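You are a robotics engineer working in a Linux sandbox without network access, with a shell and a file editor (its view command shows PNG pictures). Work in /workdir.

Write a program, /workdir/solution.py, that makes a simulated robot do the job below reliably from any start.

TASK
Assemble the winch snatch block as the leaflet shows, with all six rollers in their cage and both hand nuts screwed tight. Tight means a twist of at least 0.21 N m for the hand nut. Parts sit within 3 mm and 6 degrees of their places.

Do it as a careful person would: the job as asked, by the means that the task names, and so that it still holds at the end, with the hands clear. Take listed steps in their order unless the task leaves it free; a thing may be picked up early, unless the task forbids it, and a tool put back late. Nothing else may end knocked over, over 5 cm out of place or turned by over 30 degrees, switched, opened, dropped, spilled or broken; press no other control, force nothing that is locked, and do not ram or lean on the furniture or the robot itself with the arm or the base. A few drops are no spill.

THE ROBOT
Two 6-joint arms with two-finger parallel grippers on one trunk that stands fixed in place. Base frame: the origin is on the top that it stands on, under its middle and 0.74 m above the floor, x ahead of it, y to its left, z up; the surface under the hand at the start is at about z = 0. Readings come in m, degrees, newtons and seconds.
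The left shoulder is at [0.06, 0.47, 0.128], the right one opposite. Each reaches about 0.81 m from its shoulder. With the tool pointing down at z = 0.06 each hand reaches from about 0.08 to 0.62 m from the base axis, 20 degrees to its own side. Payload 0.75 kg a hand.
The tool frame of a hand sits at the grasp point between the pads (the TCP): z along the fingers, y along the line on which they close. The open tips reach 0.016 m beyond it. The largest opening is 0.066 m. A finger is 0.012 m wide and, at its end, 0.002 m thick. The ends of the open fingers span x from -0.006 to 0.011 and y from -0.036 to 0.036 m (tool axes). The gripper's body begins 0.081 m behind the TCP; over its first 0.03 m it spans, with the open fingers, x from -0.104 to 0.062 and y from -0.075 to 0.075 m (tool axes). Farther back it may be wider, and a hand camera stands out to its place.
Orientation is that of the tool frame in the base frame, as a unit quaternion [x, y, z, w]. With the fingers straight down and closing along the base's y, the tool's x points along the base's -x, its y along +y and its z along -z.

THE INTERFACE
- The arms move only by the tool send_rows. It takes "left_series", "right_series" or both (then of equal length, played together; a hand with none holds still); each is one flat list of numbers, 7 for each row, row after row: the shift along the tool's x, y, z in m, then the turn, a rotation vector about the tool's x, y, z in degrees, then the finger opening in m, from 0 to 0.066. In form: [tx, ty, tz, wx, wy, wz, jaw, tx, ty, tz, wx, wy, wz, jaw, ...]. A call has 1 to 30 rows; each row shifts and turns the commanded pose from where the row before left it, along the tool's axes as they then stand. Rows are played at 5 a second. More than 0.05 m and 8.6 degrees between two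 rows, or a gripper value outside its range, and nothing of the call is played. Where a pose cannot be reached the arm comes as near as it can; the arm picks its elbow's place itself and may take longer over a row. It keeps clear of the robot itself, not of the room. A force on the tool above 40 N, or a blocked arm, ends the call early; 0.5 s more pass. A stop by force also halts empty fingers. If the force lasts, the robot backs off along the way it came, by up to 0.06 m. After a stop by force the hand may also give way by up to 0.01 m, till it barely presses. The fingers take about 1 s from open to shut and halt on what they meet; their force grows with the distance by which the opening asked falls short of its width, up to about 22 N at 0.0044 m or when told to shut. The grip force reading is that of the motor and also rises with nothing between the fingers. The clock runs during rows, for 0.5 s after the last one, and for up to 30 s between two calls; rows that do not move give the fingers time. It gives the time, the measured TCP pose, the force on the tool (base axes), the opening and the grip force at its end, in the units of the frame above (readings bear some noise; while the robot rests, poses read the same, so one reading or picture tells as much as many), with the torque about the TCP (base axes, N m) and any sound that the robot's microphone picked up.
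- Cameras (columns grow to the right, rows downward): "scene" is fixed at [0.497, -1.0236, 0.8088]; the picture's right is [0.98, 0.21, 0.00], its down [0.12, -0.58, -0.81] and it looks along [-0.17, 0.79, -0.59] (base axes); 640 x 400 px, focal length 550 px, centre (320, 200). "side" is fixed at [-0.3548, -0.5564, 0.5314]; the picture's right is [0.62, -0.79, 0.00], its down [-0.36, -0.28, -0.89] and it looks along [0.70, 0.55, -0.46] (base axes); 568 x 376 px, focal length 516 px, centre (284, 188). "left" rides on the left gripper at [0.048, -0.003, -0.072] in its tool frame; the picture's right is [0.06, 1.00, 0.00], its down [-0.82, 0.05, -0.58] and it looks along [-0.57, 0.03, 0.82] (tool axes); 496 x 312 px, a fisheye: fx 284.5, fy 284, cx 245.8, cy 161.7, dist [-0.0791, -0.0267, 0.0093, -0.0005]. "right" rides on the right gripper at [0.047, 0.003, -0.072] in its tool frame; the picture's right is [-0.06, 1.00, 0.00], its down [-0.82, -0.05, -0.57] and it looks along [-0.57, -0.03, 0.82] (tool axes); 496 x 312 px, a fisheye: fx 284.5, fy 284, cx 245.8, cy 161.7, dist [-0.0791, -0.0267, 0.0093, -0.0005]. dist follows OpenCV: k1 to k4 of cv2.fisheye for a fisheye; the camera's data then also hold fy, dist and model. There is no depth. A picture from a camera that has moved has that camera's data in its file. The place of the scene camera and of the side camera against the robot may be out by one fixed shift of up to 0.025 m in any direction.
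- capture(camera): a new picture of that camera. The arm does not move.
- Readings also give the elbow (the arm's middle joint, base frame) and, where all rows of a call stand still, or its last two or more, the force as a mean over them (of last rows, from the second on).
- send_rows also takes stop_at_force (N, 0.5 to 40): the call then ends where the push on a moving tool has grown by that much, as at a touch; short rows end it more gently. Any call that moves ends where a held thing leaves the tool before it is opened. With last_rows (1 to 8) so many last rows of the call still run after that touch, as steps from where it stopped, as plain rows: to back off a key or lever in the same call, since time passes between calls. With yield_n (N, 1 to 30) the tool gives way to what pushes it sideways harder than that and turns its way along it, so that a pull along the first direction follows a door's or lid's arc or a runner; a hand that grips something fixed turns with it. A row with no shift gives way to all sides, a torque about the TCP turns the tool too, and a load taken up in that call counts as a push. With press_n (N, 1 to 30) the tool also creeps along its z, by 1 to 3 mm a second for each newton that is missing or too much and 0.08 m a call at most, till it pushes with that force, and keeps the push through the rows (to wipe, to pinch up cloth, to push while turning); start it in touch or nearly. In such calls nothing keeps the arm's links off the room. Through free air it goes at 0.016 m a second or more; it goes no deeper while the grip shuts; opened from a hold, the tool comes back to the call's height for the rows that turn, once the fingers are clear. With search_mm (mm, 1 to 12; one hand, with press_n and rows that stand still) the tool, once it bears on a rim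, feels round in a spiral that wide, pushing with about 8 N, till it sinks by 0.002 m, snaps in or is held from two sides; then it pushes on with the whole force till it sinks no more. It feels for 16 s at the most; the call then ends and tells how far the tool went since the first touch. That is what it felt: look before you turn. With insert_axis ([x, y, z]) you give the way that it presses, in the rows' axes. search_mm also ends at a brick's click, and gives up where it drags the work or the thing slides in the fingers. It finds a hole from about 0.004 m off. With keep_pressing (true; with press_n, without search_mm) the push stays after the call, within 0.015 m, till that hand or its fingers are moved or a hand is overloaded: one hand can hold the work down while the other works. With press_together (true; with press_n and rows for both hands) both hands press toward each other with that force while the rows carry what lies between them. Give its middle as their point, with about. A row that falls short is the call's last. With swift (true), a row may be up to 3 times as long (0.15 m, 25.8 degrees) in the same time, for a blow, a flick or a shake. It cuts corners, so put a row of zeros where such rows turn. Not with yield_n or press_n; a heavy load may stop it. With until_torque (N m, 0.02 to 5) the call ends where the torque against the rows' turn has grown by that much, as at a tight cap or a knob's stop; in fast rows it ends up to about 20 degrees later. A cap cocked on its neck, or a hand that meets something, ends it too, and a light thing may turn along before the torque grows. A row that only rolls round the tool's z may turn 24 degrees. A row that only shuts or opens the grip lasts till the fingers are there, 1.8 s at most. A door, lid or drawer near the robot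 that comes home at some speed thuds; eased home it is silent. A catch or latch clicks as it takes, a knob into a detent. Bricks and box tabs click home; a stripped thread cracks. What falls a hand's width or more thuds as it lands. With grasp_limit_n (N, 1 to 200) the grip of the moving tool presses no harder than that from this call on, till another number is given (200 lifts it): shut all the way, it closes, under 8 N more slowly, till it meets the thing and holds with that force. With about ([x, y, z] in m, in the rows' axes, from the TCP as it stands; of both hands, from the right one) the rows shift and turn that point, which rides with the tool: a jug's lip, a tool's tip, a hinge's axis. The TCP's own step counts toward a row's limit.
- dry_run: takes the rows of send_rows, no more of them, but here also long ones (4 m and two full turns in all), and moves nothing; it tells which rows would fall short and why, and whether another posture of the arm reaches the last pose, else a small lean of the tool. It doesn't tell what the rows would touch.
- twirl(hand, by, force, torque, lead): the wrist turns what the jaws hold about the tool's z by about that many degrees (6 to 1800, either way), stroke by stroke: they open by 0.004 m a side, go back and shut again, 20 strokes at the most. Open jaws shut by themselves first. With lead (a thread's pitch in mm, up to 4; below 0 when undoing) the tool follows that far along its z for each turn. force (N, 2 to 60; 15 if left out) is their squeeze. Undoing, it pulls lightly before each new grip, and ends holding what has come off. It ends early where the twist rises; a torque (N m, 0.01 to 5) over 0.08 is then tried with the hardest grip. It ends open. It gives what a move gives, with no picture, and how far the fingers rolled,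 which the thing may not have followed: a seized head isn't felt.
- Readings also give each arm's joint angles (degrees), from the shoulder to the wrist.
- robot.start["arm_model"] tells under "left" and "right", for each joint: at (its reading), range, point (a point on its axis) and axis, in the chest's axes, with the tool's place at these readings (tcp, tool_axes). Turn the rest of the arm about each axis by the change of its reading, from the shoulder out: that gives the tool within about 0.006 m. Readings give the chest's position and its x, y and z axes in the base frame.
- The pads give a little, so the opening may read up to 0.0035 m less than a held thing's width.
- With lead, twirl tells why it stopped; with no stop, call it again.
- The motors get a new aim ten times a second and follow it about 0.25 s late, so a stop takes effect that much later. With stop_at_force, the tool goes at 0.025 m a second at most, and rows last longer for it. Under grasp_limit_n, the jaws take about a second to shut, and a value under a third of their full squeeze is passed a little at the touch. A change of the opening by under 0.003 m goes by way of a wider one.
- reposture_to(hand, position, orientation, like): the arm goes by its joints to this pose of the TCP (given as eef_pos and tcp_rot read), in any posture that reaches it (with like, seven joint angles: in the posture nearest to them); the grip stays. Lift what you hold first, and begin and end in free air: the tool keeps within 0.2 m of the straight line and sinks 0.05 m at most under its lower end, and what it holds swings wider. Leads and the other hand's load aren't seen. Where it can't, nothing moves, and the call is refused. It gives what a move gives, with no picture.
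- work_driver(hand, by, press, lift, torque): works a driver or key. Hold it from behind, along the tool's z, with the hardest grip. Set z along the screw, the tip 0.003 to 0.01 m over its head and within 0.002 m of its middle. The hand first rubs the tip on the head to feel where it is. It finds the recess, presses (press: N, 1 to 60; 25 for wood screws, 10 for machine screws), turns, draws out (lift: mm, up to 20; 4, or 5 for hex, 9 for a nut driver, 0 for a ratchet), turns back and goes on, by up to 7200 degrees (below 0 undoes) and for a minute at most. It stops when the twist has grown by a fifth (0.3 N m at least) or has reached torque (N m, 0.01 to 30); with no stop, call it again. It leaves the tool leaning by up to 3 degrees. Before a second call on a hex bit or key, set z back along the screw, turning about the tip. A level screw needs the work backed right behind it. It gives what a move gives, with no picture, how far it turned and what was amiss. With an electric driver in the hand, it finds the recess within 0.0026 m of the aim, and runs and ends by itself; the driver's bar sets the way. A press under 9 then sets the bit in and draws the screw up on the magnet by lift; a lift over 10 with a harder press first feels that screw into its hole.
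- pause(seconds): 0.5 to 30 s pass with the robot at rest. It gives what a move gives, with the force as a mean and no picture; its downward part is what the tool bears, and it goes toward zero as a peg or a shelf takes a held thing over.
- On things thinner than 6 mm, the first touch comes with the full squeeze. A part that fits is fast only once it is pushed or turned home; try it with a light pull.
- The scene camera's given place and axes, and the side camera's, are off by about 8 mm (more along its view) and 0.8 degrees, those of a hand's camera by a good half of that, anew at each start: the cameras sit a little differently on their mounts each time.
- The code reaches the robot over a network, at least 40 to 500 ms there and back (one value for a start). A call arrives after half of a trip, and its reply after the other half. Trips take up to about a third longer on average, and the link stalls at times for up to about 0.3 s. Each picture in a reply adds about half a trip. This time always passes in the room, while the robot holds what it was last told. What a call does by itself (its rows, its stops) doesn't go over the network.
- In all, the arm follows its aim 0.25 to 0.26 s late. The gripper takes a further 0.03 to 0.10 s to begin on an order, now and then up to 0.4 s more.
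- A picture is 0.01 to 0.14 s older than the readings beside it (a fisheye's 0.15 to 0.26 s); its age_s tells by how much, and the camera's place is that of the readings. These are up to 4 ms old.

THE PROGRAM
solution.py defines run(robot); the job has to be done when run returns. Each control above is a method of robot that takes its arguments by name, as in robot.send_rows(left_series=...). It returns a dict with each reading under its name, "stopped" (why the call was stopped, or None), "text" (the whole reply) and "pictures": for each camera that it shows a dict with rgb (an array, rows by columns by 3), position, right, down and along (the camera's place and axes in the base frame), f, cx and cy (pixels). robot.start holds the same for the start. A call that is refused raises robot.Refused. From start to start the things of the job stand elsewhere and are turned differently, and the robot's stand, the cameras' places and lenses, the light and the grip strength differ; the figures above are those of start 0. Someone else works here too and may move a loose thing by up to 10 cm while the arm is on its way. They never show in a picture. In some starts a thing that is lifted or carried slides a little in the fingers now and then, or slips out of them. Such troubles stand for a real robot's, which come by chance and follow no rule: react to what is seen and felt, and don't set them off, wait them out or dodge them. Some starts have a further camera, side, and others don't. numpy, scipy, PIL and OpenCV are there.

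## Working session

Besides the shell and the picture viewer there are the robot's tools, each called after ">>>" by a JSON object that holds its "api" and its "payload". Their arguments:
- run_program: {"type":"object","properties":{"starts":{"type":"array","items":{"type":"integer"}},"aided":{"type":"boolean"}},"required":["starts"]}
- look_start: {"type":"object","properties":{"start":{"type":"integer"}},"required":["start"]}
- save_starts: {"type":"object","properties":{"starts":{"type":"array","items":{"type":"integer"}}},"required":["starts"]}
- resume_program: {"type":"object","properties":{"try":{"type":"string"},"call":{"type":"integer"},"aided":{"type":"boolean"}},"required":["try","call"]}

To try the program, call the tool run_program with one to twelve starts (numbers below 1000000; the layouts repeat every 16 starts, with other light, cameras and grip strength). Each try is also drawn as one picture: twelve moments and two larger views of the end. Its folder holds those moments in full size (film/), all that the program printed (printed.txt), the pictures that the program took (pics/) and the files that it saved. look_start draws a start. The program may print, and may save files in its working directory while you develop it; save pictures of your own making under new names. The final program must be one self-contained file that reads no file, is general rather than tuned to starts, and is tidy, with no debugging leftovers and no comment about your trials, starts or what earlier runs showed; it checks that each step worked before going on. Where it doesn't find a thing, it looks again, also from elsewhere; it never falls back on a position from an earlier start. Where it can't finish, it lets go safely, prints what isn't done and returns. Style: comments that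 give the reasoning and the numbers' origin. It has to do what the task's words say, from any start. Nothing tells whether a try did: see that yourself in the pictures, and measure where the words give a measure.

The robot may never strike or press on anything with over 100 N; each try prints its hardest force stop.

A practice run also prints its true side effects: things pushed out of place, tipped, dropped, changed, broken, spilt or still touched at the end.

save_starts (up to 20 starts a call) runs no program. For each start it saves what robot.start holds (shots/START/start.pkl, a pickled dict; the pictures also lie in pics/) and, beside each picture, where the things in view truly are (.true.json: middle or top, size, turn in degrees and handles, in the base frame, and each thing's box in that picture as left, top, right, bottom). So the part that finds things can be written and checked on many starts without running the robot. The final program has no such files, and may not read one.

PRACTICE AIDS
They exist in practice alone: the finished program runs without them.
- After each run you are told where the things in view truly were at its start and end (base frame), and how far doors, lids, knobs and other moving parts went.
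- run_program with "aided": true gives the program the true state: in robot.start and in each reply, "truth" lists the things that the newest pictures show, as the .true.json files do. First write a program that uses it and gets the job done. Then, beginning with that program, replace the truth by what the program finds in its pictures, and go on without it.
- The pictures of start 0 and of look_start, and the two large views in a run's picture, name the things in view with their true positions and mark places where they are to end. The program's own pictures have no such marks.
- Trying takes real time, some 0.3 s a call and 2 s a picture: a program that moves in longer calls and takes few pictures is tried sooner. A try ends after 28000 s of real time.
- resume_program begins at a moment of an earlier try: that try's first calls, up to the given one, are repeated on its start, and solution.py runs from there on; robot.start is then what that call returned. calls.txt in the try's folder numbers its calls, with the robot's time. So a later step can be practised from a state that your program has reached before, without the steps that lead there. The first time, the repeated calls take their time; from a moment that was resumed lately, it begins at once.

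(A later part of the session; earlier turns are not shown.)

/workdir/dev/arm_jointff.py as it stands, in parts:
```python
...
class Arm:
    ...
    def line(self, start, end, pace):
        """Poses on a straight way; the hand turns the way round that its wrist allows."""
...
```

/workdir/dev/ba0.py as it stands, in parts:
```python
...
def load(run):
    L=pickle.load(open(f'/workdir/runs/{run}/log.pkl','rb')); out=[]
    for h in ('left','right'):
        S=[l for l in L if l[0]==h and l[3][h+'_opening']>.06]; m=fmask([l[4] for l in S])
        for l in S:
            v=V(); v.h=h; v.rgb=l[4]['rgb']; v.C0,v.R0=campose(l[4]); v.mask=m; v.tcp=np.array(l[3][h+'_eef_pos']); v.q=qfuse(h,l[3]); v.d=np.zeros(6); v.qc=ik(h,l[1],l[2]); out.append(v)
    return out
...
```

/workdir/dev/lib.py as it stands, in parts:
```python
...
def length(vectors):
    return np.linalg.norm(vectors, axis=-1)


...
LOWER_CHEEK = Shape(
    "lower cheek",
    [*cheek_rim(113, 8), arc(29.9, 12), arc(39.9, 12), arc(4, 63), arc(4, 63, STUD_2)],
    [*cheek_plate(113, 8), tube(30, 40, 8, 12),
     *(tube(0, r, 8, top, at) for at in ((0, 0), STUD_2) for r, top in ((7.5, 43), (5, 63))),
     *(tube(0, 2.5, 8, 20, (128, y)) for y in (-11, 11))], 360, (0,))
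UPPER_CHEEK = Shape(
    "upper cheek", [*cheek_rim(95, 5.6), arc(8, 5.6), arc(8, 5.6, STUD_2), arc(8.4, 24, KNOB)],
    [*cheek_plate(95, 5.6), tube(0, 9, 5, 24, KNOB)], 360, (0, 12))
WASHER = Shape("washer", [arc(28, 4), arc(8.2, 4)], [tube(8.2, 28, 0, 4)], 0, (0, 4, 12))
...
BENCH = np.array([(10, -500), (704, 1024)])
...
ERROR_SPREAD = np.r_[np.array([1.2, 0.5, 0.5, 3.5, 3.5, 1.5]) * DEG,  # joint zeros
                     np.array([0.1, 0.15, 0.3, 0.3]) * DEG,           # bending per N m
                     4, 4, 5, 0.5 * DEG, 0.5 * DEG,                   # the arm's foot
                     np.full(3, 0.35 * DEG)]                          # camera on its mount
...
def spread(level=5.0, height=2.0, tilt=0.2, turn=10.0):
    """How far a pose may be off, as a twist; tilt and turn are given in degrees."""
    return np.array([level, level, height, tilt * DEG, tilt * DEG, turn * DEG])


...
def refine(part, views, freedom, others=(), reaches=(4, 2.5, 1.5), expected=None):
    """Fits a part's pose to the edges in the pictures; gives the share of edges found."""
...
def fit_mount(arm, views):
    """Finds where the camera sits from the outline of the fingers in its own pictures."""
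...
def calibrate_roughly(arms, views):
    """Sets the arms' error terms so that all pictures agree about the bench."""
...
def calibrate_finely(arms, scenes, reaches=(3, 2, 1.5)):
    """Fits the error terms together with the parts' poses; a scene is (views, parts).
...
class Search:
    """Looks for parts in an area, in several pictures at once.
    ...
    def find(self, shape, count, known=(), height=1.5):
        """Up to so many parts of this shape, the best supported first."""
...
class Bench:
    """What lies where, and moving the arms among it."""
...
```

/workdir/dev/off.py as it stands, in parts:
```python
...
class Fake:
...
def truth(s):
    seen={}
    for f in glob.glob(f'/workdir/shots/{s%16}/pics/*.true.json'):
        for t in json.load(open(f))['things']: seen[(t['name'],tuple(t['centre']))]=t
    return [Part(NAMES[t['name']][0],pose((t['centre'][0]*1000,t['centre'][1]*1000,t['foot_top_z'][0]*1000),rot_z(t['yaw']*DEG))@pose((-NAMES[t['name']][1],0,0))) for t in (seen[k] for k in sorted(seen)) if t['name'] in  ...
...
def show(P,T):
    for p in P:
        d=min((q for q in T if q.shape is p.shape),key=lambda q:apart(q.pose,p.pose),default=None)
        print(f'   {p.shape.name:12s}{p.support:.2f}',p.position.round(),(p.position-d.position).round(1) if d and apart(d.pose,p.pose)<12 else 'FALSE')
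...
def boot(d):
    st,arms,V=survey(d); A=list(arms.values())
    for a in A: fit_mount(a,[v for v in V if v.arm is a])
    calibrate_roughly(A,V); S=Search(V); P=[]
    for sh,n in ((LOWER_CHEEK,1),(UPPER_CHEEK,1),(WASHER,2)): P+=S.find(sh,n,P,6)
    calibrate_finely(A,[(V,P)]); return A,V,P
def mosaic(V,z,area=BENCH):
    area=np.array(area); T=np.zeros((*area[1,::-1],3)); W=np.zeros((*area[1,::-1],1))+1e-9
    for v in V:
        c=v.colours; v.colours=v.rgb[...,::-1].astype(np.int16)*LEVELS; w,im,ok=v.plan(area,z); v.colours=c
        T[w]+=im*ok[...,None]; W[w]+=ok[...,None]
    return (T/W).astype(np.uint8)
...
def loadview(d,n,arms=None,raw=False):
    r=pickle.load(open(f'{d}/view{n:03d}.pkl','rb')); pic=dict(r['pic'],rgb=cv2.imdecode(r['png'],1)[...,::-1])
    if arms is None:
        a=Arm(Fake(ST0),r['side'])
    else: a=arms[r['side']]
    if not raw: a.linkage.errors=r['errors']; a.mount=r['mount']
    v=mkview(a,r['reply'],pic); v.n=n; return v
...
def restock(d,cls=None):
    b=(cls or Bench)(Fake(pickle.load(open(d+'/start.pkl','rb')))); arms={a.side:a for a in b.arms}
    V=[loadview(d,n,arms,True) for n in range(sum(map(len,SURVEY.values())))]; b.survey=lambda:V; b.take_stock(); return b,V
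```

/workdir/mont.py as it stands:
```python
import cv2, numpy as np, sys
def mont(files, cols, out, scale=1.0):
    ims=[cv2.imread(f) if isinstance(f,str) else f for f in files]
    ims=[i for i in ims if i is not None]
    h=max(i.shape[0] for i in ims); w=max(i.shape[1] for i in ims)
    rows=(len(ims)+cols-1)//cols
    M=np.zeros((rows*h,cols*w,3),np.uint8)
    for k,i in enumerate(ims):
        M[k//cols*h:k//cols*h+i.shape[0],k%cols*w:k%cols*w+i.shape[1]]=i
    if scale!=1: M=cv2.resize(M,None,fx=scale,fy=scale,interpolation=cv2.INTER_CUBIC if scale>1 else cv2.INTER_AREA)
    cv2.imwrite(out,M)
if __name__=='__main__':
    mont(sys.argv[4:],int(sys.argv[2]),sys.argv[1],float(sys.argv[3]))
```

```bash
cd /workdir; cat dev/src/60_bench.py dev/src/70_handle.py dev/h_base.py dev/h_pick.py dev/off.py dev/mock.py dev/pics.py dev/build.sh py
```

```text
# ---------------------------------------------------------------------------- the bench

# Hand stations (x, y, yaw, lean) 180 mm up, from which the cameras see every reachable
# place about three times. The wide spread of turns is what the calibration needs.
SURVEY = {
    "left": [(450, 350, -90, 30), (450, 245, -170, 15), (270, 175, -150, 15), (210, 175, -180, 30),
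             (240, 105, -120, 30), (210, 35, 0, 30), (450, 70, 90, 30), (330, 315, 60, 30),
             (300, 315, 90, 15)],
    "right": [(300, -315, -60, 30), (480, -280, -60, 15), (390, -210, -30, 15), (180, -210, 0, 30),
              (180, -35, 0, 30), (240, -35, 120, 15), (240, -105, 120, 30), (270, -175, 150, 15),
              (420, -35, 180, 30), (420, -245, 90, 15), (480, -315, 90, 30), (360, -315, 90, 30)],
}
KIT = {LOWER_CHEEK: 1, UPPER_CHEEK: 1, SHEAVE: 1, WASHER: 2, EYE: 1, CAGE: 1, RACE: 1, NUT: 2,
       BUSH: 1, ROLLER: 6}   # large before small, as large parts have roller-like details
SEEN = 0.35   # parts get a support of 0.5 to 0.9, chance matches of that size 0.1 to 0.3


class Bench:
    """What lies where, and moving the arms among it."""

    def __init__(self, robot):
        self.robot = robot
        self.arms = [Arm(robot, side) for side in SURVEY]
        self.trays, self.loose = [], []
        self.block = []   # the assembled parts, from the lower cheek on

    def others(self, part=None):
        return [other for other in self.trays + self.loose + self.block if other is not part]

    def floor(self, position):
        """Height of the bench or tray under a place."""
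        return 4 if any(tray.distance([*position[:2], 2]) < 0 for tray in self.trays) else 0

    def travel(self, arm, goal, rest=0):
        """Goes up, across and down to the goal, with the other arm out of the way."""
        for other in self.arms:
            if other is not arm and abs(other.polar(other.hand)[1]) > 8 * DEG:
                self.park(other)
        self._cross(arm, goal, rest)

    def park(self, arm):
        self._cross(arm, arm.from_polar(300, 0, 200, 0))

    def _cross(self, arm, goal, rest=0):
        up, over = (raised(hand, max(0, TRAVEL - hand[2, 3])) for hand in (arm.hand, goal))
        # If the camera's bracket would brush something, the hand turns at mid-reach instead.
        detour = [arm.from_polar(380, np.clip(bearing, -55 * DEG, 55 * DEG), z + 20, roll)
                  for _, bearing, z, roll, *_ in map(arm.polar, (up, over))]
        for stations in ([up, over], [up, *detour, over]):
            path = arm.way([*stations, goal], 35)
            if min(clearance(apply(hand, hand_points(OPEN)), ()) for hand in path[2:-2] or path) > 0:
                break
        arm.lead = np.zeros(3)
        arm.follow(path, rest)

    def survey(self):
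        views = []
        for arm in self.arms:
            for x, y, yaw, lean in SURVEY[arm.side]:
                self.travel(arm, pose((x, y, 180), rot_z(yaw * DEG) @ rot_y(lean * DEG)), rest=2)
                views.append(arm.look())
        return views

    def take_stock(self):
        """Calibrates both arms on a survey, and finds the trays and the parts in it."""
        views = self.survey()
        for arm in self.arms:
            fit_mount(arm, [view for view in views if view.arm is arm])
        calibrate_roughly(self.arms, views)
        search, anchors = Search(views), []
        for shape in (LOWER_CHEEK, UPPER_CHEEK, WASHER):
            anchors += [part for part in search.find(shape, KIT[shape], anchors, height=6)
                        if part.support > SEEN]
        calibrate_finely(self.arms, [(views, anchors)])
        search = Search(views)
        self.trays = search.find(TRAY, 2)
        for shape, count in KIT.items():
            self.loose += search.find(shape, count, self.loose)
        self.scenes = [(views, [Part(p.shape, p.pose) for p in self.loose if p.evidence > SEEN])]
        calibrate_finely(self.arms, self.scenes)
# ----------------------------------------------------------------------- handling parts

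def locate(part, view, others, extent):
    """Slides a part over the bench to where the picture shows it best."""
    points, _, normals = view.visible_outline(part, others)
    if len(points):
        shifts = lattice((extent, extent, 0), 0.7)
        scores = shift_scores(view, points, normals, shifts, 1.5, view.clear)
        part.pose = pose(shifts[scores.argmax()]) @ part.pose


class Handler(Bench):
    """Picks parts up and lowers them."""

    def grip_options(self, arm, part):
        """(rating, hand pose in the part's frame, opening on the way in) for each usable grip."""
        width, grips = GRIPS[part.shape]
        options = []
        for lean in (0, 12, 24):
            for hold, side in itertools.product(grips, {-lean, lean}):
                hold = hold @ pose(axes=rot_y(side * DEG))
                hold[2, 3] = max(hold[2, 3], self.floor(part.position) + 1.5 - part.position[2])
                for play in (14, 7):
                    opening = min(width + play, OPEN)
                    cost = rating(arm, part.pose @ hold, (width, opening), self.others(part)) + 7 / play
                    if cost < np.inf:
                        options.append((cost, hold, opening))
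            if options:
                break
        return sorted(options, key=lambda option: option[0])

    def pick(self, arm, part, hold, opening):
        """Takes the part and gives its pose in the hand frame."""
        width, others = GRIPS[part.shape][0], self.others(part)
        arm.jaw = OPEN
        high = 45 + min(part.shape.radius, 60)
        self.travel(arm, raised(part.pose @ hold, high), rest=1)
        views = [arm.look()]
        locate(part, views[0], others, 7)
        freedom = spread(3, 0.7, 1.5 if part.shape is EYE else 0.2)
        refine(part, views, freedom, others)
        if part.support < SEEN:
            raise Setback(f"the {part.shape.name} is not where it was")
        above = part.shape.height - hold[2, 3] + 8 if part.shape is not LOWER_CHEEK else 20
        arm.approach(raised(part.pose @ hold, above), 2)
        views.append(arm.look())
        refine(part, views, freedom, others)
        note("picked", part, views)
        arm.fingers(opening)
        arm.approach(part.pose @ hold)
        arm.fingers(0)
        view = arm.look()
        note("closed", part, [view], width, arm.opening)
        refine(part, [view], spread(1, 0.7, 1, 3), others, (6, 3, 1.5))
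        note("fit", part, [view])
        arm.move(raised(arm.hand, 45), pace=15)
        part.pose = arm.hand @ inverse(view.hand) @ part.pose
        view = arm.look()
        refine(part, [view], spread(1, 0.7, 2, 3), (), (6, 3, 1.5))
        note("lifted", part, [view], arm.opening)
        return inverse(view.hand) @ part.pose

    def lower(self, arm, goal, push=5.0):
        """Sinks to the goal, or until the command is "push" mm beyond a hand that is held up.

        The soft arm turns that into about 2 N a mm. Gives how far above the goal it ends.
        """
        lag = 0.0
        while lag < push and (gap := -arm.miss(goal)[2]) > 0.4:
            step, before = min(gap + 0.2, 6), arm.hand[2, 3]
            arm._send([raised(arm.aim, -step / 2), raised(arm.aim, -step)])
            lag = max(0.0, lag + step - (before - arm.hand[2, 3]))
            note("lower", None, [], step, arm.miss(goal), lag, arm.reply[arm.side + "_wrist_force"])
        return -arm.miss(goal)[2]
import pickle, sys, time, types, os
np.set_printoptions(precision=2,suppress=True,linewidth=200)
LOG=open('log.txt','w',buffering=1); NPIC=[0]; CALLS=[0]
_vi=View.__init__
def _vinit(self,arm,picture):
    _vi(self,arm,picture); self.n=NPIC[0]; NPIC[0]+=1; self.png=cv2.imencode('.png',np.ascontiguousarray(picture['rgb'][...,::-1]))[1]
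    pickle.dump(dict(side=arm.side,reply={k:v for k,v in arm.reply.items() if k not in('pictures','text')},pic={k:v for k,v in picture.items() if k!='rgb'},png=self.png,errors=arm.linkage.errors,mount=arm.mount),open(f'view{self.n:03d}.pkl','wb'))
View.__init__=_vinit
def fmt(x):
    if isinstance(x,(float,np.floating)): return f'{x:.2f}'
    if isinstance(x,(list,tuple,np.ndarray)): return '['+' '.join(f'{v:.1f}' if isinstance(v,(float,np.floating)) else fmt(v) for v in x)+']'
    return str(x)
def pz(f): return fmt(f[:3,3])+fmt(np.r_[rotvec(f[:3,:3]@rot_z(-yaw_of(f)))[:2],yaw_of(f)]/DEG)
NOTES=[]
def note(what,part,views,*more):
    parts=[] if part is None else part if isinstance(part,list) else [part]
    t=f'c{CALLS[0]} {what} '+(f'v{views[-1].n} ' if views else '')
    for p in parts[:1]: t+=f'{p.shape.name} s{p.support:.2f} {pz(p.pose)} '+(f'inhand {pz(inverse(views[-1].hand)@p.pose)} ' if views and what in('closed','fit','lifted','held') else '')
    print(t+' '.join(map(fmt,more)),file=LOG)
    NOTES.append((CALLS[0],what,[v.n for v in views],[(p.shape.name,p.pose.copy()) for p in parts])); pickle.dump(NOTES,open('notes.pkl','wb'))
class Counting:
    def __init__(s,r): s.r=r; s.start=r.start; s.Refused=r.Refused
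    def __getattr__(s,n):
        f=getattr(s.r,n)
        def g(**k):
            CALLS[0]+=1; r=f(**k)
            if r.get('stopped') or 'out of reach' in r.get('text','') or n=='twirl' or 'sound' in r.get('text','').lower() or 'heard' in r.get('text','').lower():
                print(f'c{CALLS[0]} !!',n,r.get('stopped'),'|',' / '.join(l for l in r['text'].split('\n') if not l.startswith(('left_','right_','chest')))[:500],file=LOG)
            return r
        return g
SHAPES={v.name:v for v in list(globals().values()) if isinstance(v,Shape)}
def save_state(b,tag):
    P=lambda L:[(p.shape.name,p.pose,p.support,p.evidence) for p in L]
    d=dict(arms=[({k:v for k,v in a.__dict__.items() if k not in('robot','linkage','reply','load')},a.linkage.__dict__) for a in b.arms],trays=P(b.trays),loose=P(b.loose),block=P(b.block),calls=CALLS[0],npic=NPIC[0])
    pickle.dump(d,open(f'state_{tag}.pkl','wb')); print(f'c{CALLS[0]} STATE {tag} cpu {time.process_time():.0f}',file=LOG)
def load_state(cls,robot,path):
    d=pickle.load(open(path,'rb')); b=cls.__new__(cls); b.robot=robot; b.arms=[]; b.scenes=[]; CALLS[0]=d['calls']; NPIC[0]=d['npic']
    for ad,ld in d['arms']:
        a=Arm.__new__(Arm); a.__dict__.update(ad); a.robot=robot; a.load=None; a.linkage=Linkage.__new__(Linkage); a.linkage.__dict__.update(ld); a.reply={}; b.arms.append(a)
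    for k in('trays','loose','block'):
        L=[]
        for n,f,su,ev in d[k]: p=Part(SHAPES[n],f); p.support=su; p.evidence=ev; L.append(p)
        setattr(b,k,L)
    return b
def run(robot):
    import traceback
    try: main(robot)
    except Exception: traceback.print_exc(file=LOG); print('HARNESS CAUGHT',traceback.format_exc().split('\n')[-2])
def main(robot):
    pickle.dump(robot.start,open('start.pkl','wb'))
    b=Handler(Counting(robot)); b.take_stock()
    for p in b.trays+b.loose: note('found',p,[],p.evidence)
    for a in b.arms: note('errors',None,[],a.linkage.errors/ERROR_SPREAD)
    save_state(b,'stock')
    for sh in KIT:
        p=[p for p in b.loose if p.shape is sh][0]
        a=b.arms[int(p.position[1]<0)]
        try:
            o=b.grip_options(a,p)
            if not o: note('no grip',p,[]); continue
            _,hold,op=o[0]; was=resting_pose(p)
            held=b.pick(a,p,hold,op)
            goal=was@inverse(held); a.approach(raised(goal,5)); b.lower(a,raised(goal,-5))
            a.fingers(op); a.move(raised(a.hand,40),pace=15)
        except Setback as e: note('SETBACK',p,[],e); a.fingers(OPEN)
    a.fingers(30); 
    for a in b.arms:
        t=b.trays[int((b.trays[0].position[1]>0)!=(a.side=='left'))]
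        for dx in range(0,200,10):
            g=pose((170+dx,np.sign(t.position[1])*(200 if a.side=='left' else 50),0))
            if clearance(apply(g,hand_points(30)),b.others())>7: break
        a.jaw=30; b.travel(a,raised(g,40)); a.approach(raised(g,6)); b.lower(a,raised(g,-3)); b.park(a)
# offline helpers built on lib
import sys,pickle,glob,json,time; sys.path.insert(0,'/workdir/dev'); sys.path.insert(0,'/workdir')
import lib
from lib import *
from mont import mont
np.set_printoptions(precision=2,suppress=True,linewidth=200)
class Fake:
    def __init__(s,start): s.start=start
def mkview(arm,reply,pic):
    arm._take(reply); v=View(arm,pic); v.rgb=pic['rgb']; return v
def survey(d):
    st,log=pickle.load(open(d+'/survey.pkl','rb')); arms={s:Arm(Fake(st),s) for s in ('left','right')}
    return st,arms,[mkview(arms[s],r,p) for s,r,p in log]
NAMES={'lower cheek':(LOWER_CHEEK,39),'upper cheek':(UPPER_CHEEK,30),'thrust washer':(WASHER,0),'rope sheave':(SHEAVE,0),'inner race':(RACE,0),'roller cage':(CAGE,0),'steel roller':(ROLLER,0),'spacer bush':(BUSH,0),'anchor eye':(EYE,36),'hand nut':(NUT,0)}
def truth(s):
    seen={}
    for f in glob.glob(f'/workdir/shots/{s%16}/pics/*.true.json'):
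        for t in json.load(open(f))['things']: seen[(t['name'],tuple(t['centre']))]=t
    return [Part(NAMES[t['name']][0],pose((t['centre'][0]*1000,t['centre'][1]*1000,t['foot_top_z'][0]*1000),rot_z(t['yaw']*DEG))@pose((-NAMES[t['name']][1],0,0))) for t in (seen[k] for k in sorted(seen)) if t['name'] in NAMES]
def draw(v,parts=(),z=1,mask=False,pts=None,crop=None,col=(0,255,0)):
    im=cv2.resize(np.ascontiguousarray(v.rgb[:,:,::-1]),None,fx=z,fy=z,interpolation=cv2.INTER_CUBIC)
    if mask:
        c,_=cv2.findContours(cv2.resize(v.clear,None,fx=z,fy=z),cv2.RETR_LIST,cv2.CHAIN_APPROX_NONE); cv2.drawContours(im,c,-1,(255,0,255),1)
    P=[v.visible_outline(p,parts)[1] for p in parts]+([pts] if pts is not None else [])
    for px in P:
        for a,b in ((px+.5)*z-.5).round().astype(int):
            if 0<=a<496*z-1 and 0<=b<312*z-1: im[b:b+1+(z>2),a:a+1+(z>2)]=col
    if crop is not None:
        c=(v.project(crop[0])*z).astype(int); im=cv2.getRectSubPix(im,(crop[1],crop[1]),(float(c[0]),float(c[1])))
    return im
def show(P,T):
    for p in P:
        d=min((q for q in T if q.shape is p.shape),key=lambda q:apart(q.pose,p.pose),default=None)
        print(f'   {p.shape.name:12s}{p.support:.2f}',p.position.round(),(p.position-d.position).round(1) if d and apart(d.pose,p.pose)<12 else 'FALSE')
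def crops(V,pos,parts=(),z=3,size=150,n=8):
    return ([draw(v,parts,z,True,crop=(np.array(pos,float),size)) for v in V if v.faces(np.array(pos,float),0) and sample(v.clear,v.project(np.array([[pos]],float)))[0,0]]+[np.zeros((size,size,3),np.uint8)]*n)[:n]
def boot(d):
    st,arms,V=survey(d); A=list(arms.values())
    for a in A: fit_mount(a,[v for v in V if v.arm is a])
    calibrate_roughly(A,V); S=Search(V); P=[]
    for sh,n in ((LOWER_CHEEK,1),(UPPER_CHEEK,1),(WASHER,2)): P+=S.find(sh,n,P,6)
    calibrate_finely(A,[(V,P)]); return A,V,P
def mosaic(V,z,area=BENCH):
    area=np.array(area); T=np.zeros((*area[1,::-1],3)); W=np.zeros((*area[1,::-1],1))+1e-9
    for v in V:
        c=v.colours; v.colours=v.rgb[...,::-1].astype(np.int16)*LEVELS; w,im,ok=v.plan(area,z); v.colours=c
        T[w]+=im*ok[...,None]; W[w]+=ok[...,None]
    return (T/W).astype(np.uint8)
def dims(obs,label='',reach=2.5):
    """obs: list of (view, part, others). Fits per edge group an outward offset and a height offset."""
    sh=obs[0][1].shape; E=sh.edges; gap=length(np.diff(E[:,:3],axis=0)); 
    cut=np.r_[0,1+np.flatnonzero((gap>7.5)|(np.diff(E[:,2])!=0)|(np.diff(E[:,6])!=0)|((E[1:,3:6]*E[:-1,3:6]).sum(1)<.75)),len(E)]
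    out=[]
    for a,b in zip(cut,cut[1:]):
        rows=[]
        for v,p,o in obs:
            sh.edges=E[a:b]; P,px,n=v.visible_outline(p,o); P0=v.outline(E[a:b],p.pose)[0]; sh.edges=E
            if not len(P): continue
            k=[length(P0-x).argmin() for x in P]; N=np.c_[seen_from_above(E[a:b])[1],np.zeros(b-a)][k]@p.pose[:3,:3].T
            rows.append((np.c_[((v.project(P+.01*N)-px)*n).sum(1),((v.project(P+.01*p.pose[:3,2])-px)*n).sum(1)]*100,*v.find_edges(px,n,reach)))
        if not rows: continue
        J,m,c=map(np.concatenate,zip(*rows)); st,_=robust_step(J,m,c,.5,np.eye(2),np.zeros(2))
        out.append(f'[{E[a,0]:.0f},{E[a,1]:.0f},{E[a,2]:.0f}] dr{st[0]:+.2f} dz{st[1]:+.2f} s{(c*np.exp(-((m-J@st)/.9)**2)).mean():.2f}')
    print(sh.name,label,len(obs),'; '.join(out[:9]))
def loadview(d,n,arms=None,raw=False):
    r=pickle.load(open(f'{d}/view{n:03d}.pkl','rb')); pic=dict(r['pic'],rgb=cv2.imdecode(r['png'],1)[...,::-1])
    if arms is None:
        a=Arm(Fake(ST0),r['side'])
    else: a=arms[r['side']]
    if not raw: a.linkage.errors=r['errors']; a.mount=r['mount']
    v=mkview(a,r['reply'],pic); v.n=n; return v
ST0=pickle.load(open('/workdir/shots/0/start.pkl','rb'))
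SHAPES={v.name:v for v in vars(lib).values() if isinstance(v,Shape)}
def restock(d,cls=None):
    b=(cls or Bench)(Fake(pickle.load(open(d+'/start.pkl','rb')))); arms={a.side:a for a in b.arms}
    V=[loadview(d,n,arms,True) for n in range(sum(map(len,SURVEY.values())))]; b.survey=lambda:V; b.take_stock(); return b,V
# smoke test: runs solution.py against an ideal robot that replays a recorded survey; later fits are faked
import sys,os,pickle,runpy,shutil,glob,numpy as np,cv2
from scipy.spatial.transform import Rotation as Ro
d='/workdir/runs/'+sys.argv[1]; shutil.rmtree('/tmp/mock',ignore_errors=True); os.makedirs('/tmp/mock'); os.chdir('/tmp/mock')
G={'__name__':'sol'}; exec(compile(open('/workdir/solution.py').read(),'/workdir/solution.py','exec'),G)
class R:
    class Refused(Exception): pass
    def __init__(s): s.start=pickle.load(open(d+'/start.pkl','rb')); s.s={k:v for k,v in s.start.items() if k!='pictures'}; s.n=0
    def send_rows(s,**k):
        for h in('left','right'):
            for r in np.reshape(k.get(h+'_series',[]),(-1,7)):
                q=Ro.from_quat(s.s[h+'_tcp_rot']); s.s[h+'_eef_pos']=s.s[h+'_eef_pos']+q.apply(r[:3]); s.s[h+'_tcp_rot']=(q*Ro.from_rotvec(r[3:6],degrees=True)).as_quat(); s.s[h+'_opening']=max(r[6],W[0]/1000)
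        return dict(s.s,stopped=None,text='')
    def dry_run(s,**k): return dict(text='')
    def pause(s,**k): return dict(s.s,stopped=None,text='')
    def twirl(s,**k): return dict(s.s,stopped=None,text='')
    def capture(s,camera):
        r=pickle.load(open(f'{d}/view{min(s.n,20):03d}.pkl','rb')); s.n+=1
        return dict(pictures={camera:dict(r['pic'],rgb=cv2.imdecode(r['png'],1)[...,::-1])})
r=R(); W=[0]; rf=G['refine']
def refine(part,*a,**k):
    p=part.pose; rf(part,*a,**k)
    if r.n>21:
        part.pose=p; part.support=.7
        if part.shape in G['GRIPS']: W[0]=G['GRIPS'][part.shape][0]-1
    return part.support
G['refine']=refine
for nm in('locate','calibrate_finely'):
    def mk(f): return lambda *a,**k: f(*a,**k) if r.n<=21 else None
    G[nm]=mk(G[nm])
G['run'](r)
# usage: pics.py rundir size zoom view[:note] ...   crops round the noted part with the noted poses drawn
from off import *
d=glob.glob('/workdir/runs/'+sys.argv[1])[0]; size,z=int(sys.argv[2]),int(sys.argv[3]); N=pickle.load(open(d+'/notes.pkl','rb')); ims=[]
args=[]
for a in sys.argv[4:]: args+=[a] if a[0].isdigit() else [f'{n[2][-1]}:{a}' for n in N if n[1]==a]
for a in args:
    n,_,w=a.partition(':'); n=int(n); v=loadview(d,n); m=[x for x in N if n in x[2] and w in x[1]]
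    P=[Part(SHAPES[k],f) for k,f in m[-1][3]] if m else []
    c=apply(P[0].pose,(0,0,P[0].shape.height*.7)) if P else v.hand[:3,3]
    im=draw(v,P,z,crop=(c,size) if size else None); cv2.putText(im,f'{n} {m[-1][1] if m else ""}',(2,12),0,.45,(255,255,0)); ims.append(im)
mont(ims,max(1,min(len(ims),1600//ims[0].shape[1])),'/workdir/v/a.png')
#!/bin/bash
# usage: build.sh [harness.py]  -> /workdir/solution.py ; dev/lib.py is the same without harness
cd /workdir/dev
python3 - "$@" <<'P'
import glob,sys
src='\n\n\n'.join(open(f).read().strip('\n') for f in sorted(glob.glob('src/*.py')))+'\n'
open('lib.py','w').write(src)
for h in sys.argv[1:]: src+='\n\n'+open(h).read()
compile(src,'solution.py','exec')
open('../solution.py','w').write(src)
P
#!/bin/bash
cd /workdir; PYTHONPATH=$PYTHONPATH:/workdir/dev OPENBLAS_NUM_THREADS=1 exec python3 "$@"
```

View /workdir/start0/pics/000_scene.png

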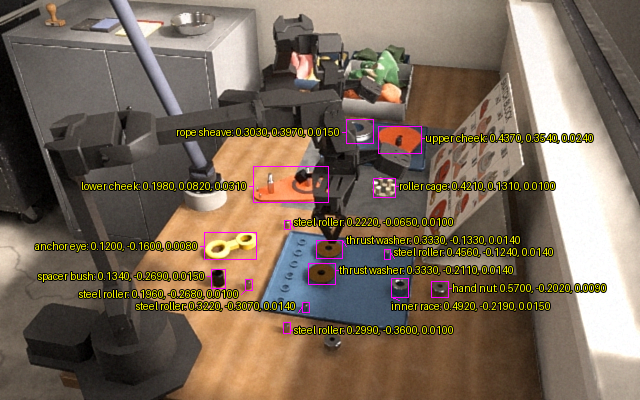

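```bash
cd /workdir; ls . runs v; cat > /tmp/t1.py <<'E'
from off import *
d='/workdir/runs/009_start1'
A0,V0,P0=boot('/workdir/runs/006_start1')
for a in A0: print('ref',a.side,(a.linkage.errors/ERROR_SPREAD).round(1))
b=Bench(Fake(pickle.load(open(d+'/start.pkl','rb')))); arms={a.side:a for a in b.arms}
V=[loadview(d,n,arms,True) for n in range(21)]
for a in b.arms: fit_mount(a,[v for v in V if v.arm is a])
ms=lib.matching_spots
def ms2(views,z,reach):
    L=list(ms(views,z,reach)); D=np.array([s[1]-s[0] for _,s in L]); print('reach',reach,len(L),'median miss',np.median(length(D)),np.percentile(length(D),[25,75,90]))
    for a in b.arms: print('  ',a.side,(a.linkage.errors/ERROR_SPREAD).round(1))
    im=mosaic(views,z)
    for _,s in L: cv2.line(im,tuple((s[0]-BENCH[0]).astype(int).tolist()),tuple((s[1]-BENCH[0]).astype(int).tolist()),(0,0,255),1)
    ims.append(np.rot90(im[::-1]).copy())
    return L
ims=[]; lib.matching_spots=ms2
calibrate_roughly(b.arms,V); ms2(V,12,8)
mont([ims[0],ims[-1]],1,'/workdir/v/a.png')
E
./py /tmp/t1.py
```

```text
.:
dev
mont.py
pics
py
runs
shots
solution.py
start0
v

runs:
002_start0
003_start0
003_start3
004_start10
004_start14
004_start2
005_start0
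006_start1
006_start10
007_start1
007_start10
007_start23
008_start0
008_start1
009_start0
009_start1

v:
a.png
b.png
c.png
d.png
e.png
ref left [-0.2 -0.3  0.3  1.  -0.6  1.   0.4  0.  -0.  -0.1  0.1 -1.  -0.7  0.1 -0.9  0.3  0.2 -0.2]
ref right [ 0.3 -0.1 -0.1  0.3 -0.  -2.2  0.  -0.2 -0.1 -0.1 -0.1  1.  -0.  -0.  -0.   0.4 -0.3  0.5]
reach 44 1035 median miss 13.981017175222826 [ 8.39 23.14 33.45]
   left [0. 0. 0. 0. 0. 0. 0. 0. 0. 0. 0. 0. 0. 0. 0. 0. 0. 0.]
   right [0. 0. 0. 0. 0. 0. 0. 0. 0. 0. 0. 0. 0. 0. 0. 0. 0. 0.]
reach 16 1098 median miss 2.0914280426861134 [1.01 4.71 7.99]
   left [-0.6  0.6  0.4  1.  -0.7  1.   0.5  0.6 -0.9 -0.9  0.4 -0.8 -1.  -1.2  0.5  0.2 -0.2 -0.1]
   right [-0.2 -0.5 -0.6  0.3 -0.  -2.   0.5  0.6  0.5  0.  -0.4  0.8  0.   0.7  1.6  0.6 -0.1  0.7]
reach 8 953 median miss 1.5499050310613247 [0.68 3.44 4.91]
   left [-0.2  0.2  0.5  1.  -0.6  1.   0.5  0.3 -0.2 -0.3  0.2 -0.9 -0.9 -0.4  1.4  0.6 -0.  -0.2]
   right [ 0.2  0.2 -0.1  0.3 -0.  -2.1  0.1 -0.3  0.2 -0.4 -0.2  0.9  0.   0.   2.   0.5 -0.3  0.6]
reach 8 949 median miss 1.4861554501740815 [0.68 3.08 4.42]
   left [-0.1  0.   0.4  1.  -0.6  1.   0.4  0.2 -0.1 -0.5  0.1 -0.9 -1.1 -0.1  1.5  0.6 -0.  -0.2]
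   right [ 0.3  0.5 -0.2  0.3 -0.  -2.1  0.  -0.3  0.3 -0.3 -0.1  0.9 -0.2 -0.3  1.8  0.5 -0.2  0.6]
```

```bash
cd /workdir; cat > /tmp/t2.py <<'E'
from off import *
for s in (0,1):
    d=f'/workdir/runs/009_start{s}'
    b=Bench(Fake(pickle.load(open(d+'/start.pkl','rb')))); arms={a.side:a for a in b.arms}
    V=[loadview(d,n,arms,True) for n in range(21)]
    for a in b.arms: fit_mount(a,[v for v in V if v.arm is a])
    calibrate_roughly(b.arms,V)
    def E():
        for a in b.arms: print('  ',a.side,(a.linkage.errors/ERROR_SPREAD).round(1))
    E()
    S=Search(V); P=[]
    for sh,n in ((LOWER_CHEEK,1),(UPPER_CHEEK,1),(WASHER,2)): P+=S.find(sh,n,P,6)
    show(P,truth(s))
    for k in range(3):
        calibrate_finely(b.arms,[(V,P)]); E()
        for p in P: refine(p,V,spread(),P)
        show(P,truth(s))
    pickle.dump(([(a.linkage.errors,a.mount) for a in b.arms],[(p.shape.name,p.pose) for p in P]),open(f'/tmp/c{s}.pkl','wb'))
    cv2.imwrite(f'/workdir/v/{"ab"[s]}.png',np.rot90(mosaic(V,8)[::-1]))
E
./py /tmp/t2.py
```

```text
   left [ 0.3 -0.1  1.  -0.8 -0.1 -0.7  0.3  0.7 -0.4 -0.7  0.2 -1.3  0.5 -0.1  0.1 -1.8 -0.5  0.1]
   right [ 0.6  0.  -0.3 -1.1 -1.1 -0.6 -0.1 -0.8 -0.7 -0.7 -0.2  1.3 -0.   0.6  1.1 -0.3 -0.2  0.1]
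   lower cheek 0.82 [234.  94.   3.] [ 3.  -8.   2.9]
   upper cheek 0.80 [441. 375.  15.] [ 4.1 -8.9  3.1]
   washer      0.92 [ 333. -219.   12.] [ 0.3 -8.4 -0.1]
   washer      0.84 [ 334. -141.   13.] [ 0.9 -8.4  1.1]
   left [ 0.2 -0.   0.5 -0.9 -0.1 -0.7  0.3  0.8 -0.2  0.1  0.4 -1.3 -0.1 -0.6 -0.2 -1.7 -0.3  0.1]
   right [ 0.4 -0.1 -0.5 -1.1 -1.  -0.6 -0.2 -0.7 -0.1 -0.2 -0.4  1.3 -0.2 -0.2  0.6 -0.3  0.1  0.1]
   lower cheek 0.82 [234.  94.   0.] [ 3.  -8.   0.1]
   upper cheek 0.85 [443. 374.  12.] [ 5.7 -9.9 -0.1]
   washer      0.93 [ 332. -220.   12.] [-0.7 -8.7 -0.2]
   washer      0.87 [ 333. -142.   12.] [ 0.1 -8.8  0.1]
   left [ 0.2  0.   0.6 -0.9 -0.1 -0.7  0.3  0.8 -0.2  0.1  0.4 -1.3 -0.1 -0.6 -0.2 -1.7 -0.3  0.1]
   right [ 0.4 -0.1 -0.5 -1.1 -1.  -0.6 -0.2 -0.7 -0.1 -0.2 -0.4  1.3 -0.2 -0.2  0.6 -0.3  0.1  0.1]
   lower cheek 0.82 [234.  94.   0.] [ 3.  -8.1  0.1]
   upper cheek 0.84 [443. 374.  12.] [ 5.7 -9.8 -0. ]
   washer      0.93 [ 332. -220.   12.] [-0.7 -8.7 -0.2]
   washer      0.87 [ 333. -142.   12.] [ 0.1 -8.8  0.1]
   left [ 0.2 -0.   0.6 -0.9 -0.1 -0.7  0.3  0.8 -0.2  0.1  0.4 -1.3 -0.1 -0.6 -0.2 -1.7 -0.3  0.1]
   right [ 0.4 -0.1 -0.5 -1.1 -1.  -0.6 -0.2 -0.7 -0.1 -0.2 -0.4  1.3 -0.2 -0.2  0.6 -0.3  0.1  0.1]
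   lower cheek 0.82 [234.  94.   0.] [ 3.  -8.1  0.1]
   upper cheek 0.85 [443. 374.  12.] [ 5.7 -9.8 -0.1]
   washer      0.93 [ 332. -220.   12.] [-0.7 -8.7 -0.2]
   washer      0.87 [ 333. -142.   12.] [ 0.1 -8.8  0.1]
   left [-0.1  0.   0.4  1.  -0.6  1.   0.4  0.2 -0.1 -0.5  0.1 -0.9 -1.1 -0.1  1.5  0.6 -0.  -0.2]
   right [ 0.3  0.5 -0.2  0.3 -0.  -2.1  0.  -0.3  0.3 -0.3 -0.1  0.9 -0.2 -0.3  1.8  0.5 -0.2  0.6]
   lower cheek 0.80 [201. 101.  -0.] [-3.   0.8 -0.4]
   upper cheek 0.79 [427. 390.   5.] [-7.3  3.5 -6.8]
   washer      0.80 [ 333. -130.   11.] [ 0.   3.  -1.1]
   washer      0.83 [ 334. -208.   11.] [ 0.8  3.  -0.7]
   left [-0.1  0.4  0.1  1.  -0.6  1.   0.6  0.1 -0.4 -0.3  0.1 -0.9 -1.5 -1.3  1.3  0.6  0.1 -0.2]
   right [ 0.3  0.5  0.   0.3 -0.  -2.2 -0.2 -0.4 -0.1 -0.3 -0.1  0.9 -0.  -0.6  0.6  0.4 -0.4  0.5]
   lower cheek 0.81 [202. 102.  -1.] [-2.6  1.1 -0.8]
   upper cheek 0.74 [428. 390.   2.] [ -7.    3.2 -10.4]
   washer      0.81 [ 333. -130.   12.] [0.2 3.  0. ]
   washer      0.83 [ 334. -208.   12.] [1.1 3.  0.3]
   left [-0.1  0.4  0.2  1.  -0.6  1.   0.6  0.1 -0.4 -0.3  0.1 -0.9 -1.5 -1.3  1.3  0.6  0.1 -0.2]
   right [ 0.3  0.4  0.   0.3 -0.  -2.2 -0.2 -0.4 -0.1 -0.3 -0.1  0.9 -0.  -0.6  0.5  0.4 -0.3  0.5]
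   lower cheek 0.81 [202. 102.  -1.] [-2.6  1.  -0.8]
   upper cheek 0.74 [427. 390.   2.] [ -7.1   3.2 -10.5]
   washer      0.80 [ 333. -130.   12.] [0.3 3.  0. ]
   washer      0.83 [ 334. -208.   12.] [1.2 3.  0.3]
   left [-0.1  0.4  0.2  1.  -0.6  1.   0.6  0.1 -0.3 -0.3  0.1 -0.9 -1.5 -1.3  1.3  0.6  0.1 -0.2]
   right [ 0.3  0.4  0.   0.3 -0.  -2.2 -0.2 -0.4 -0.1 -0.3 -0.1  0.9 -0.  -0.5  0.5  0.4 -0.4  0.5]
   lower cheek 0.81 [202. 102.  -1.] [-2.6  1.  -0.8]
   upper cheek 0.73 [427. 390.   2.] [ -7.1   3.2 -10.5]
   washer      0.81 [ 333. -130.   12.] [0.3 3.  0.1]
   washer      0.83 [ 334. -208.   12.] [1.2 3.  0.3]
```

```bash
cd /workdir; cat > /tmp/t3.py <<'E'
from off import *
for s in (0,1):
    d=f'/workdir/runs/009_start{s}'
    t=time.time(); b,V=restock(d); print(time.time()-t)
    for a in b.arms: print('  ',a.side,(a.linkage.errors/ERROR_SPREAD).round(1))
    show(b.loose,truth(s))
E
./py /tmp/t3.py; head -c 2500 runs/009_start0/log.txt; diff <(sed -n '1,/^import pickle/p' solution.py) dev/lib.py | head; ls runs/009_start0 | head -40
```

```text
18.82608461380005
   left [ 0.2 -0.2  0.8 -0.8 -0.  -0.7  0.2  0.8 -0.2 -0.7  0.4 -1.3 -0.1 -0.6 -0.5 -1.9 -0.6  0.1]
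   right [ 0.5 -0.2 -0.4 -1.1 -1.1 -0.5 -0.1 -0.6 -0.5 -0.7 -0.4  1.3 -0.2 -0.2  0.6 -0.2 -0.2  0.1]
   lower cheek 0.82 [234.  94.   0.] [ 3.  -8.1  0.1]
   upper cheek 0.87 [443. 374.  12.] [ 5.7 -9.9  0. ]
   sheave      0.67 [309. 389.   3.] [ 6.  -8.4 -0.6]
   washer      0.93 [ 332. -220.   12.] [-0.7 -8.7 -0.2]
   washer      0.88 [ 333. -142.   12.] [ 0.1 -8.8  0.1]
   eye         0.68 [ 149. -146.    1.] [ 0.6 -7.4  1.6]
   cage        0.66 [424. 121.  -0.] [  3.3 -10.2  -0.1]
   inner race  0.86 [ 491. -229.    4.] [ -0.8 -10.3   0.1]
   hand nut    0.84 [ 385. -385.   -1.] FALSE
   hand nut    0.79 [ 569. -213.   -0.] [ -0.8 -10.8  -0.3]
   bush        0.61 [ 133. -275.    2.] [-1.2 -6.4  2.2]
   roller      0.88 [ 297. -368.    0.] [-2.3 -8.1  0.3]
   roller      0.84 [ 320. -316.    4.] [-1.7 -8.7 -0.1]
   roller      0.77 [322. -70.   0.] [ 1.  -8.4  0.4]
   roller      0.79 [ 456. -134.    4.] [  0.4 -10.    0.1]
   roller      0.69 [223. -73.   1.] [ 0.8 -8.1  0.8]
   roller      0.70 [ 195. -276.    0.] [-0.9 -7.7  0.2]
20.081579446792603
   left [-0.2  1.3  0.1  1.  -0.6  1.   0.  -0.  -0.3 -1.   0.1 -0.9 -1.2 -1.5  0.6  0.6  0.  -0.2]
   right [ 0.4  0.1  0.   0.3 -0.  -2.2 -0.  -0.4 -0.  -0.6 -0.1  0.9 -0.  -0.   0.   0.4 -0.3  0.5]
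   lower cheek 0.81 [202. 102.  -1.] [-2.6  1.1 -0.8]
   upper cheek 0.79 [428. 390.   1.] [ -6.9   3.2 -10.6]
   sheave      0.68 [294. 403.  -3.] [-6.1  2.2 -7.4]
   washer      0.81 [ 333. -130.   12.] [0.2 3.  0. ]
   washer      0.85 [ 334. -208.   12.] [1.1 3.  0.1]
   eye         0.77 [ 470. -165.    4.] [1.1 5.1 0.6]
   cage        0.19 [ 626. -181.   -1.] FALSE
   inner race  0.30 [ 637. -253.    0.] FALSE
   hand nut    0.67 [366. -34.  -2.] FALSE
   hand nut    0.58 [440.  53.  -3.] [-1.8  5.4 -3.2]
   bush        0.19 [ 267. -151.    5.] FALSE
   roller      0.77 [302. -54.  -1.] [-0.7  2.7 -0.8]
   roller      0.77 [ 406. -243.    4.] [1.9 4.2 0.5]
   roller      0.71 [ 181. -278.    1.] [2.  1.4 1.3]
   roller      0.65 [455.   1.  -2.] [-1.3  5.4 -2.3]
   roller      0.57 [ 190. -368.    2.] [3.1 1.  1.8]
   roller      0.54 [ 494. -121.    2.] [ 0.8  5.8 -2.2]
Traceback (most recent call last):
  File "solution.py", line 1171, in run
    try: main(robot)
         ~~~~^^^^^^^
  File "solution.py", line 1177, in main
    b=Handler(Counting(robot)); b.take_stock()
                                ~~~~~~~~~~~~^^
  File "solution.py", line 1038, in take_stock
    anchors += [part for part in search.find(shape, KIT[shape], anchors, height=6)
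                                 ~~~~~~~~~~~^^^^^^^^^^^^^^^^^^^^^^^^^^^^^^^^^^^^^^
  File "solution.py", line 893, in find
    refine(candidates[-1], views, spread(3, height), known)
    ~~~~~~^^^^^^^^^^^^^^^^^^^^^^^^^^^^^^^^^^^^^^^^^^^^^^^^^
  File "solution.py", line 654, in refine
    misses, clarity, slopes = map(np.concatenate, zip(
                                                  ~~~^
  File "solution.py", line 655, in <genexpr>
    *(edge_equations(view, part, others, reach) for view in views)))
      ~~~~~~~~~~~~~~^^^^^^^^^^^^^^^^^^^^^^^^^^^
  File "solution.py", line 631, in edge_equations
    points, pixels, normals = view.visible_outline(part, others)
                              ~~~~~~~~~~~~~~~~~~~~^^^^^^^^^^^^^^
  File "solution.py", line 582, in visible_outline
    free &= body.distance(on_the_way).min(axis=0) > -0.7
            ~~~~~~~~~~~~~^^^^^^^^^^^^
  File "solution.py", line 243, in distance
    return self.shape.distance(local[..., 0], local[..., 1], local[..., 2])
           ~~~~~~~~~~~~~~~~~~~^^^^^^^^^^^^^^^^^^^^^^^^^^^^^^^^^^^^^^^^^^^^^
  File "solution.py", line 171, in distance
    for cx, cy, inner, outer, bottom, top in self.shape.tubes.tolist():
                                             ^^^^^^^^^^
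AttributeError: 'Shape' object has no attribute 'shape'
1123,1125d1122
< 
< 
< import pickle, sys, time, types, os
calls.txt
film
film.png
log.txt
pics
printed.txt
solution.py
start.pkl
view000.pkl
view001.pkl
view002.pkl
view003.pkl
view004.pkl
view005.pkl
view006.pkl
view007.pkl
view008.pkl
view009.pkl
view010.pkl
view011.pkl
view012.pkl
view013.pkl
view014.pkl
view015.pkl
view016.pkl
view017.pkl
view018.pkl
view019.pkl
view020.pkl
```

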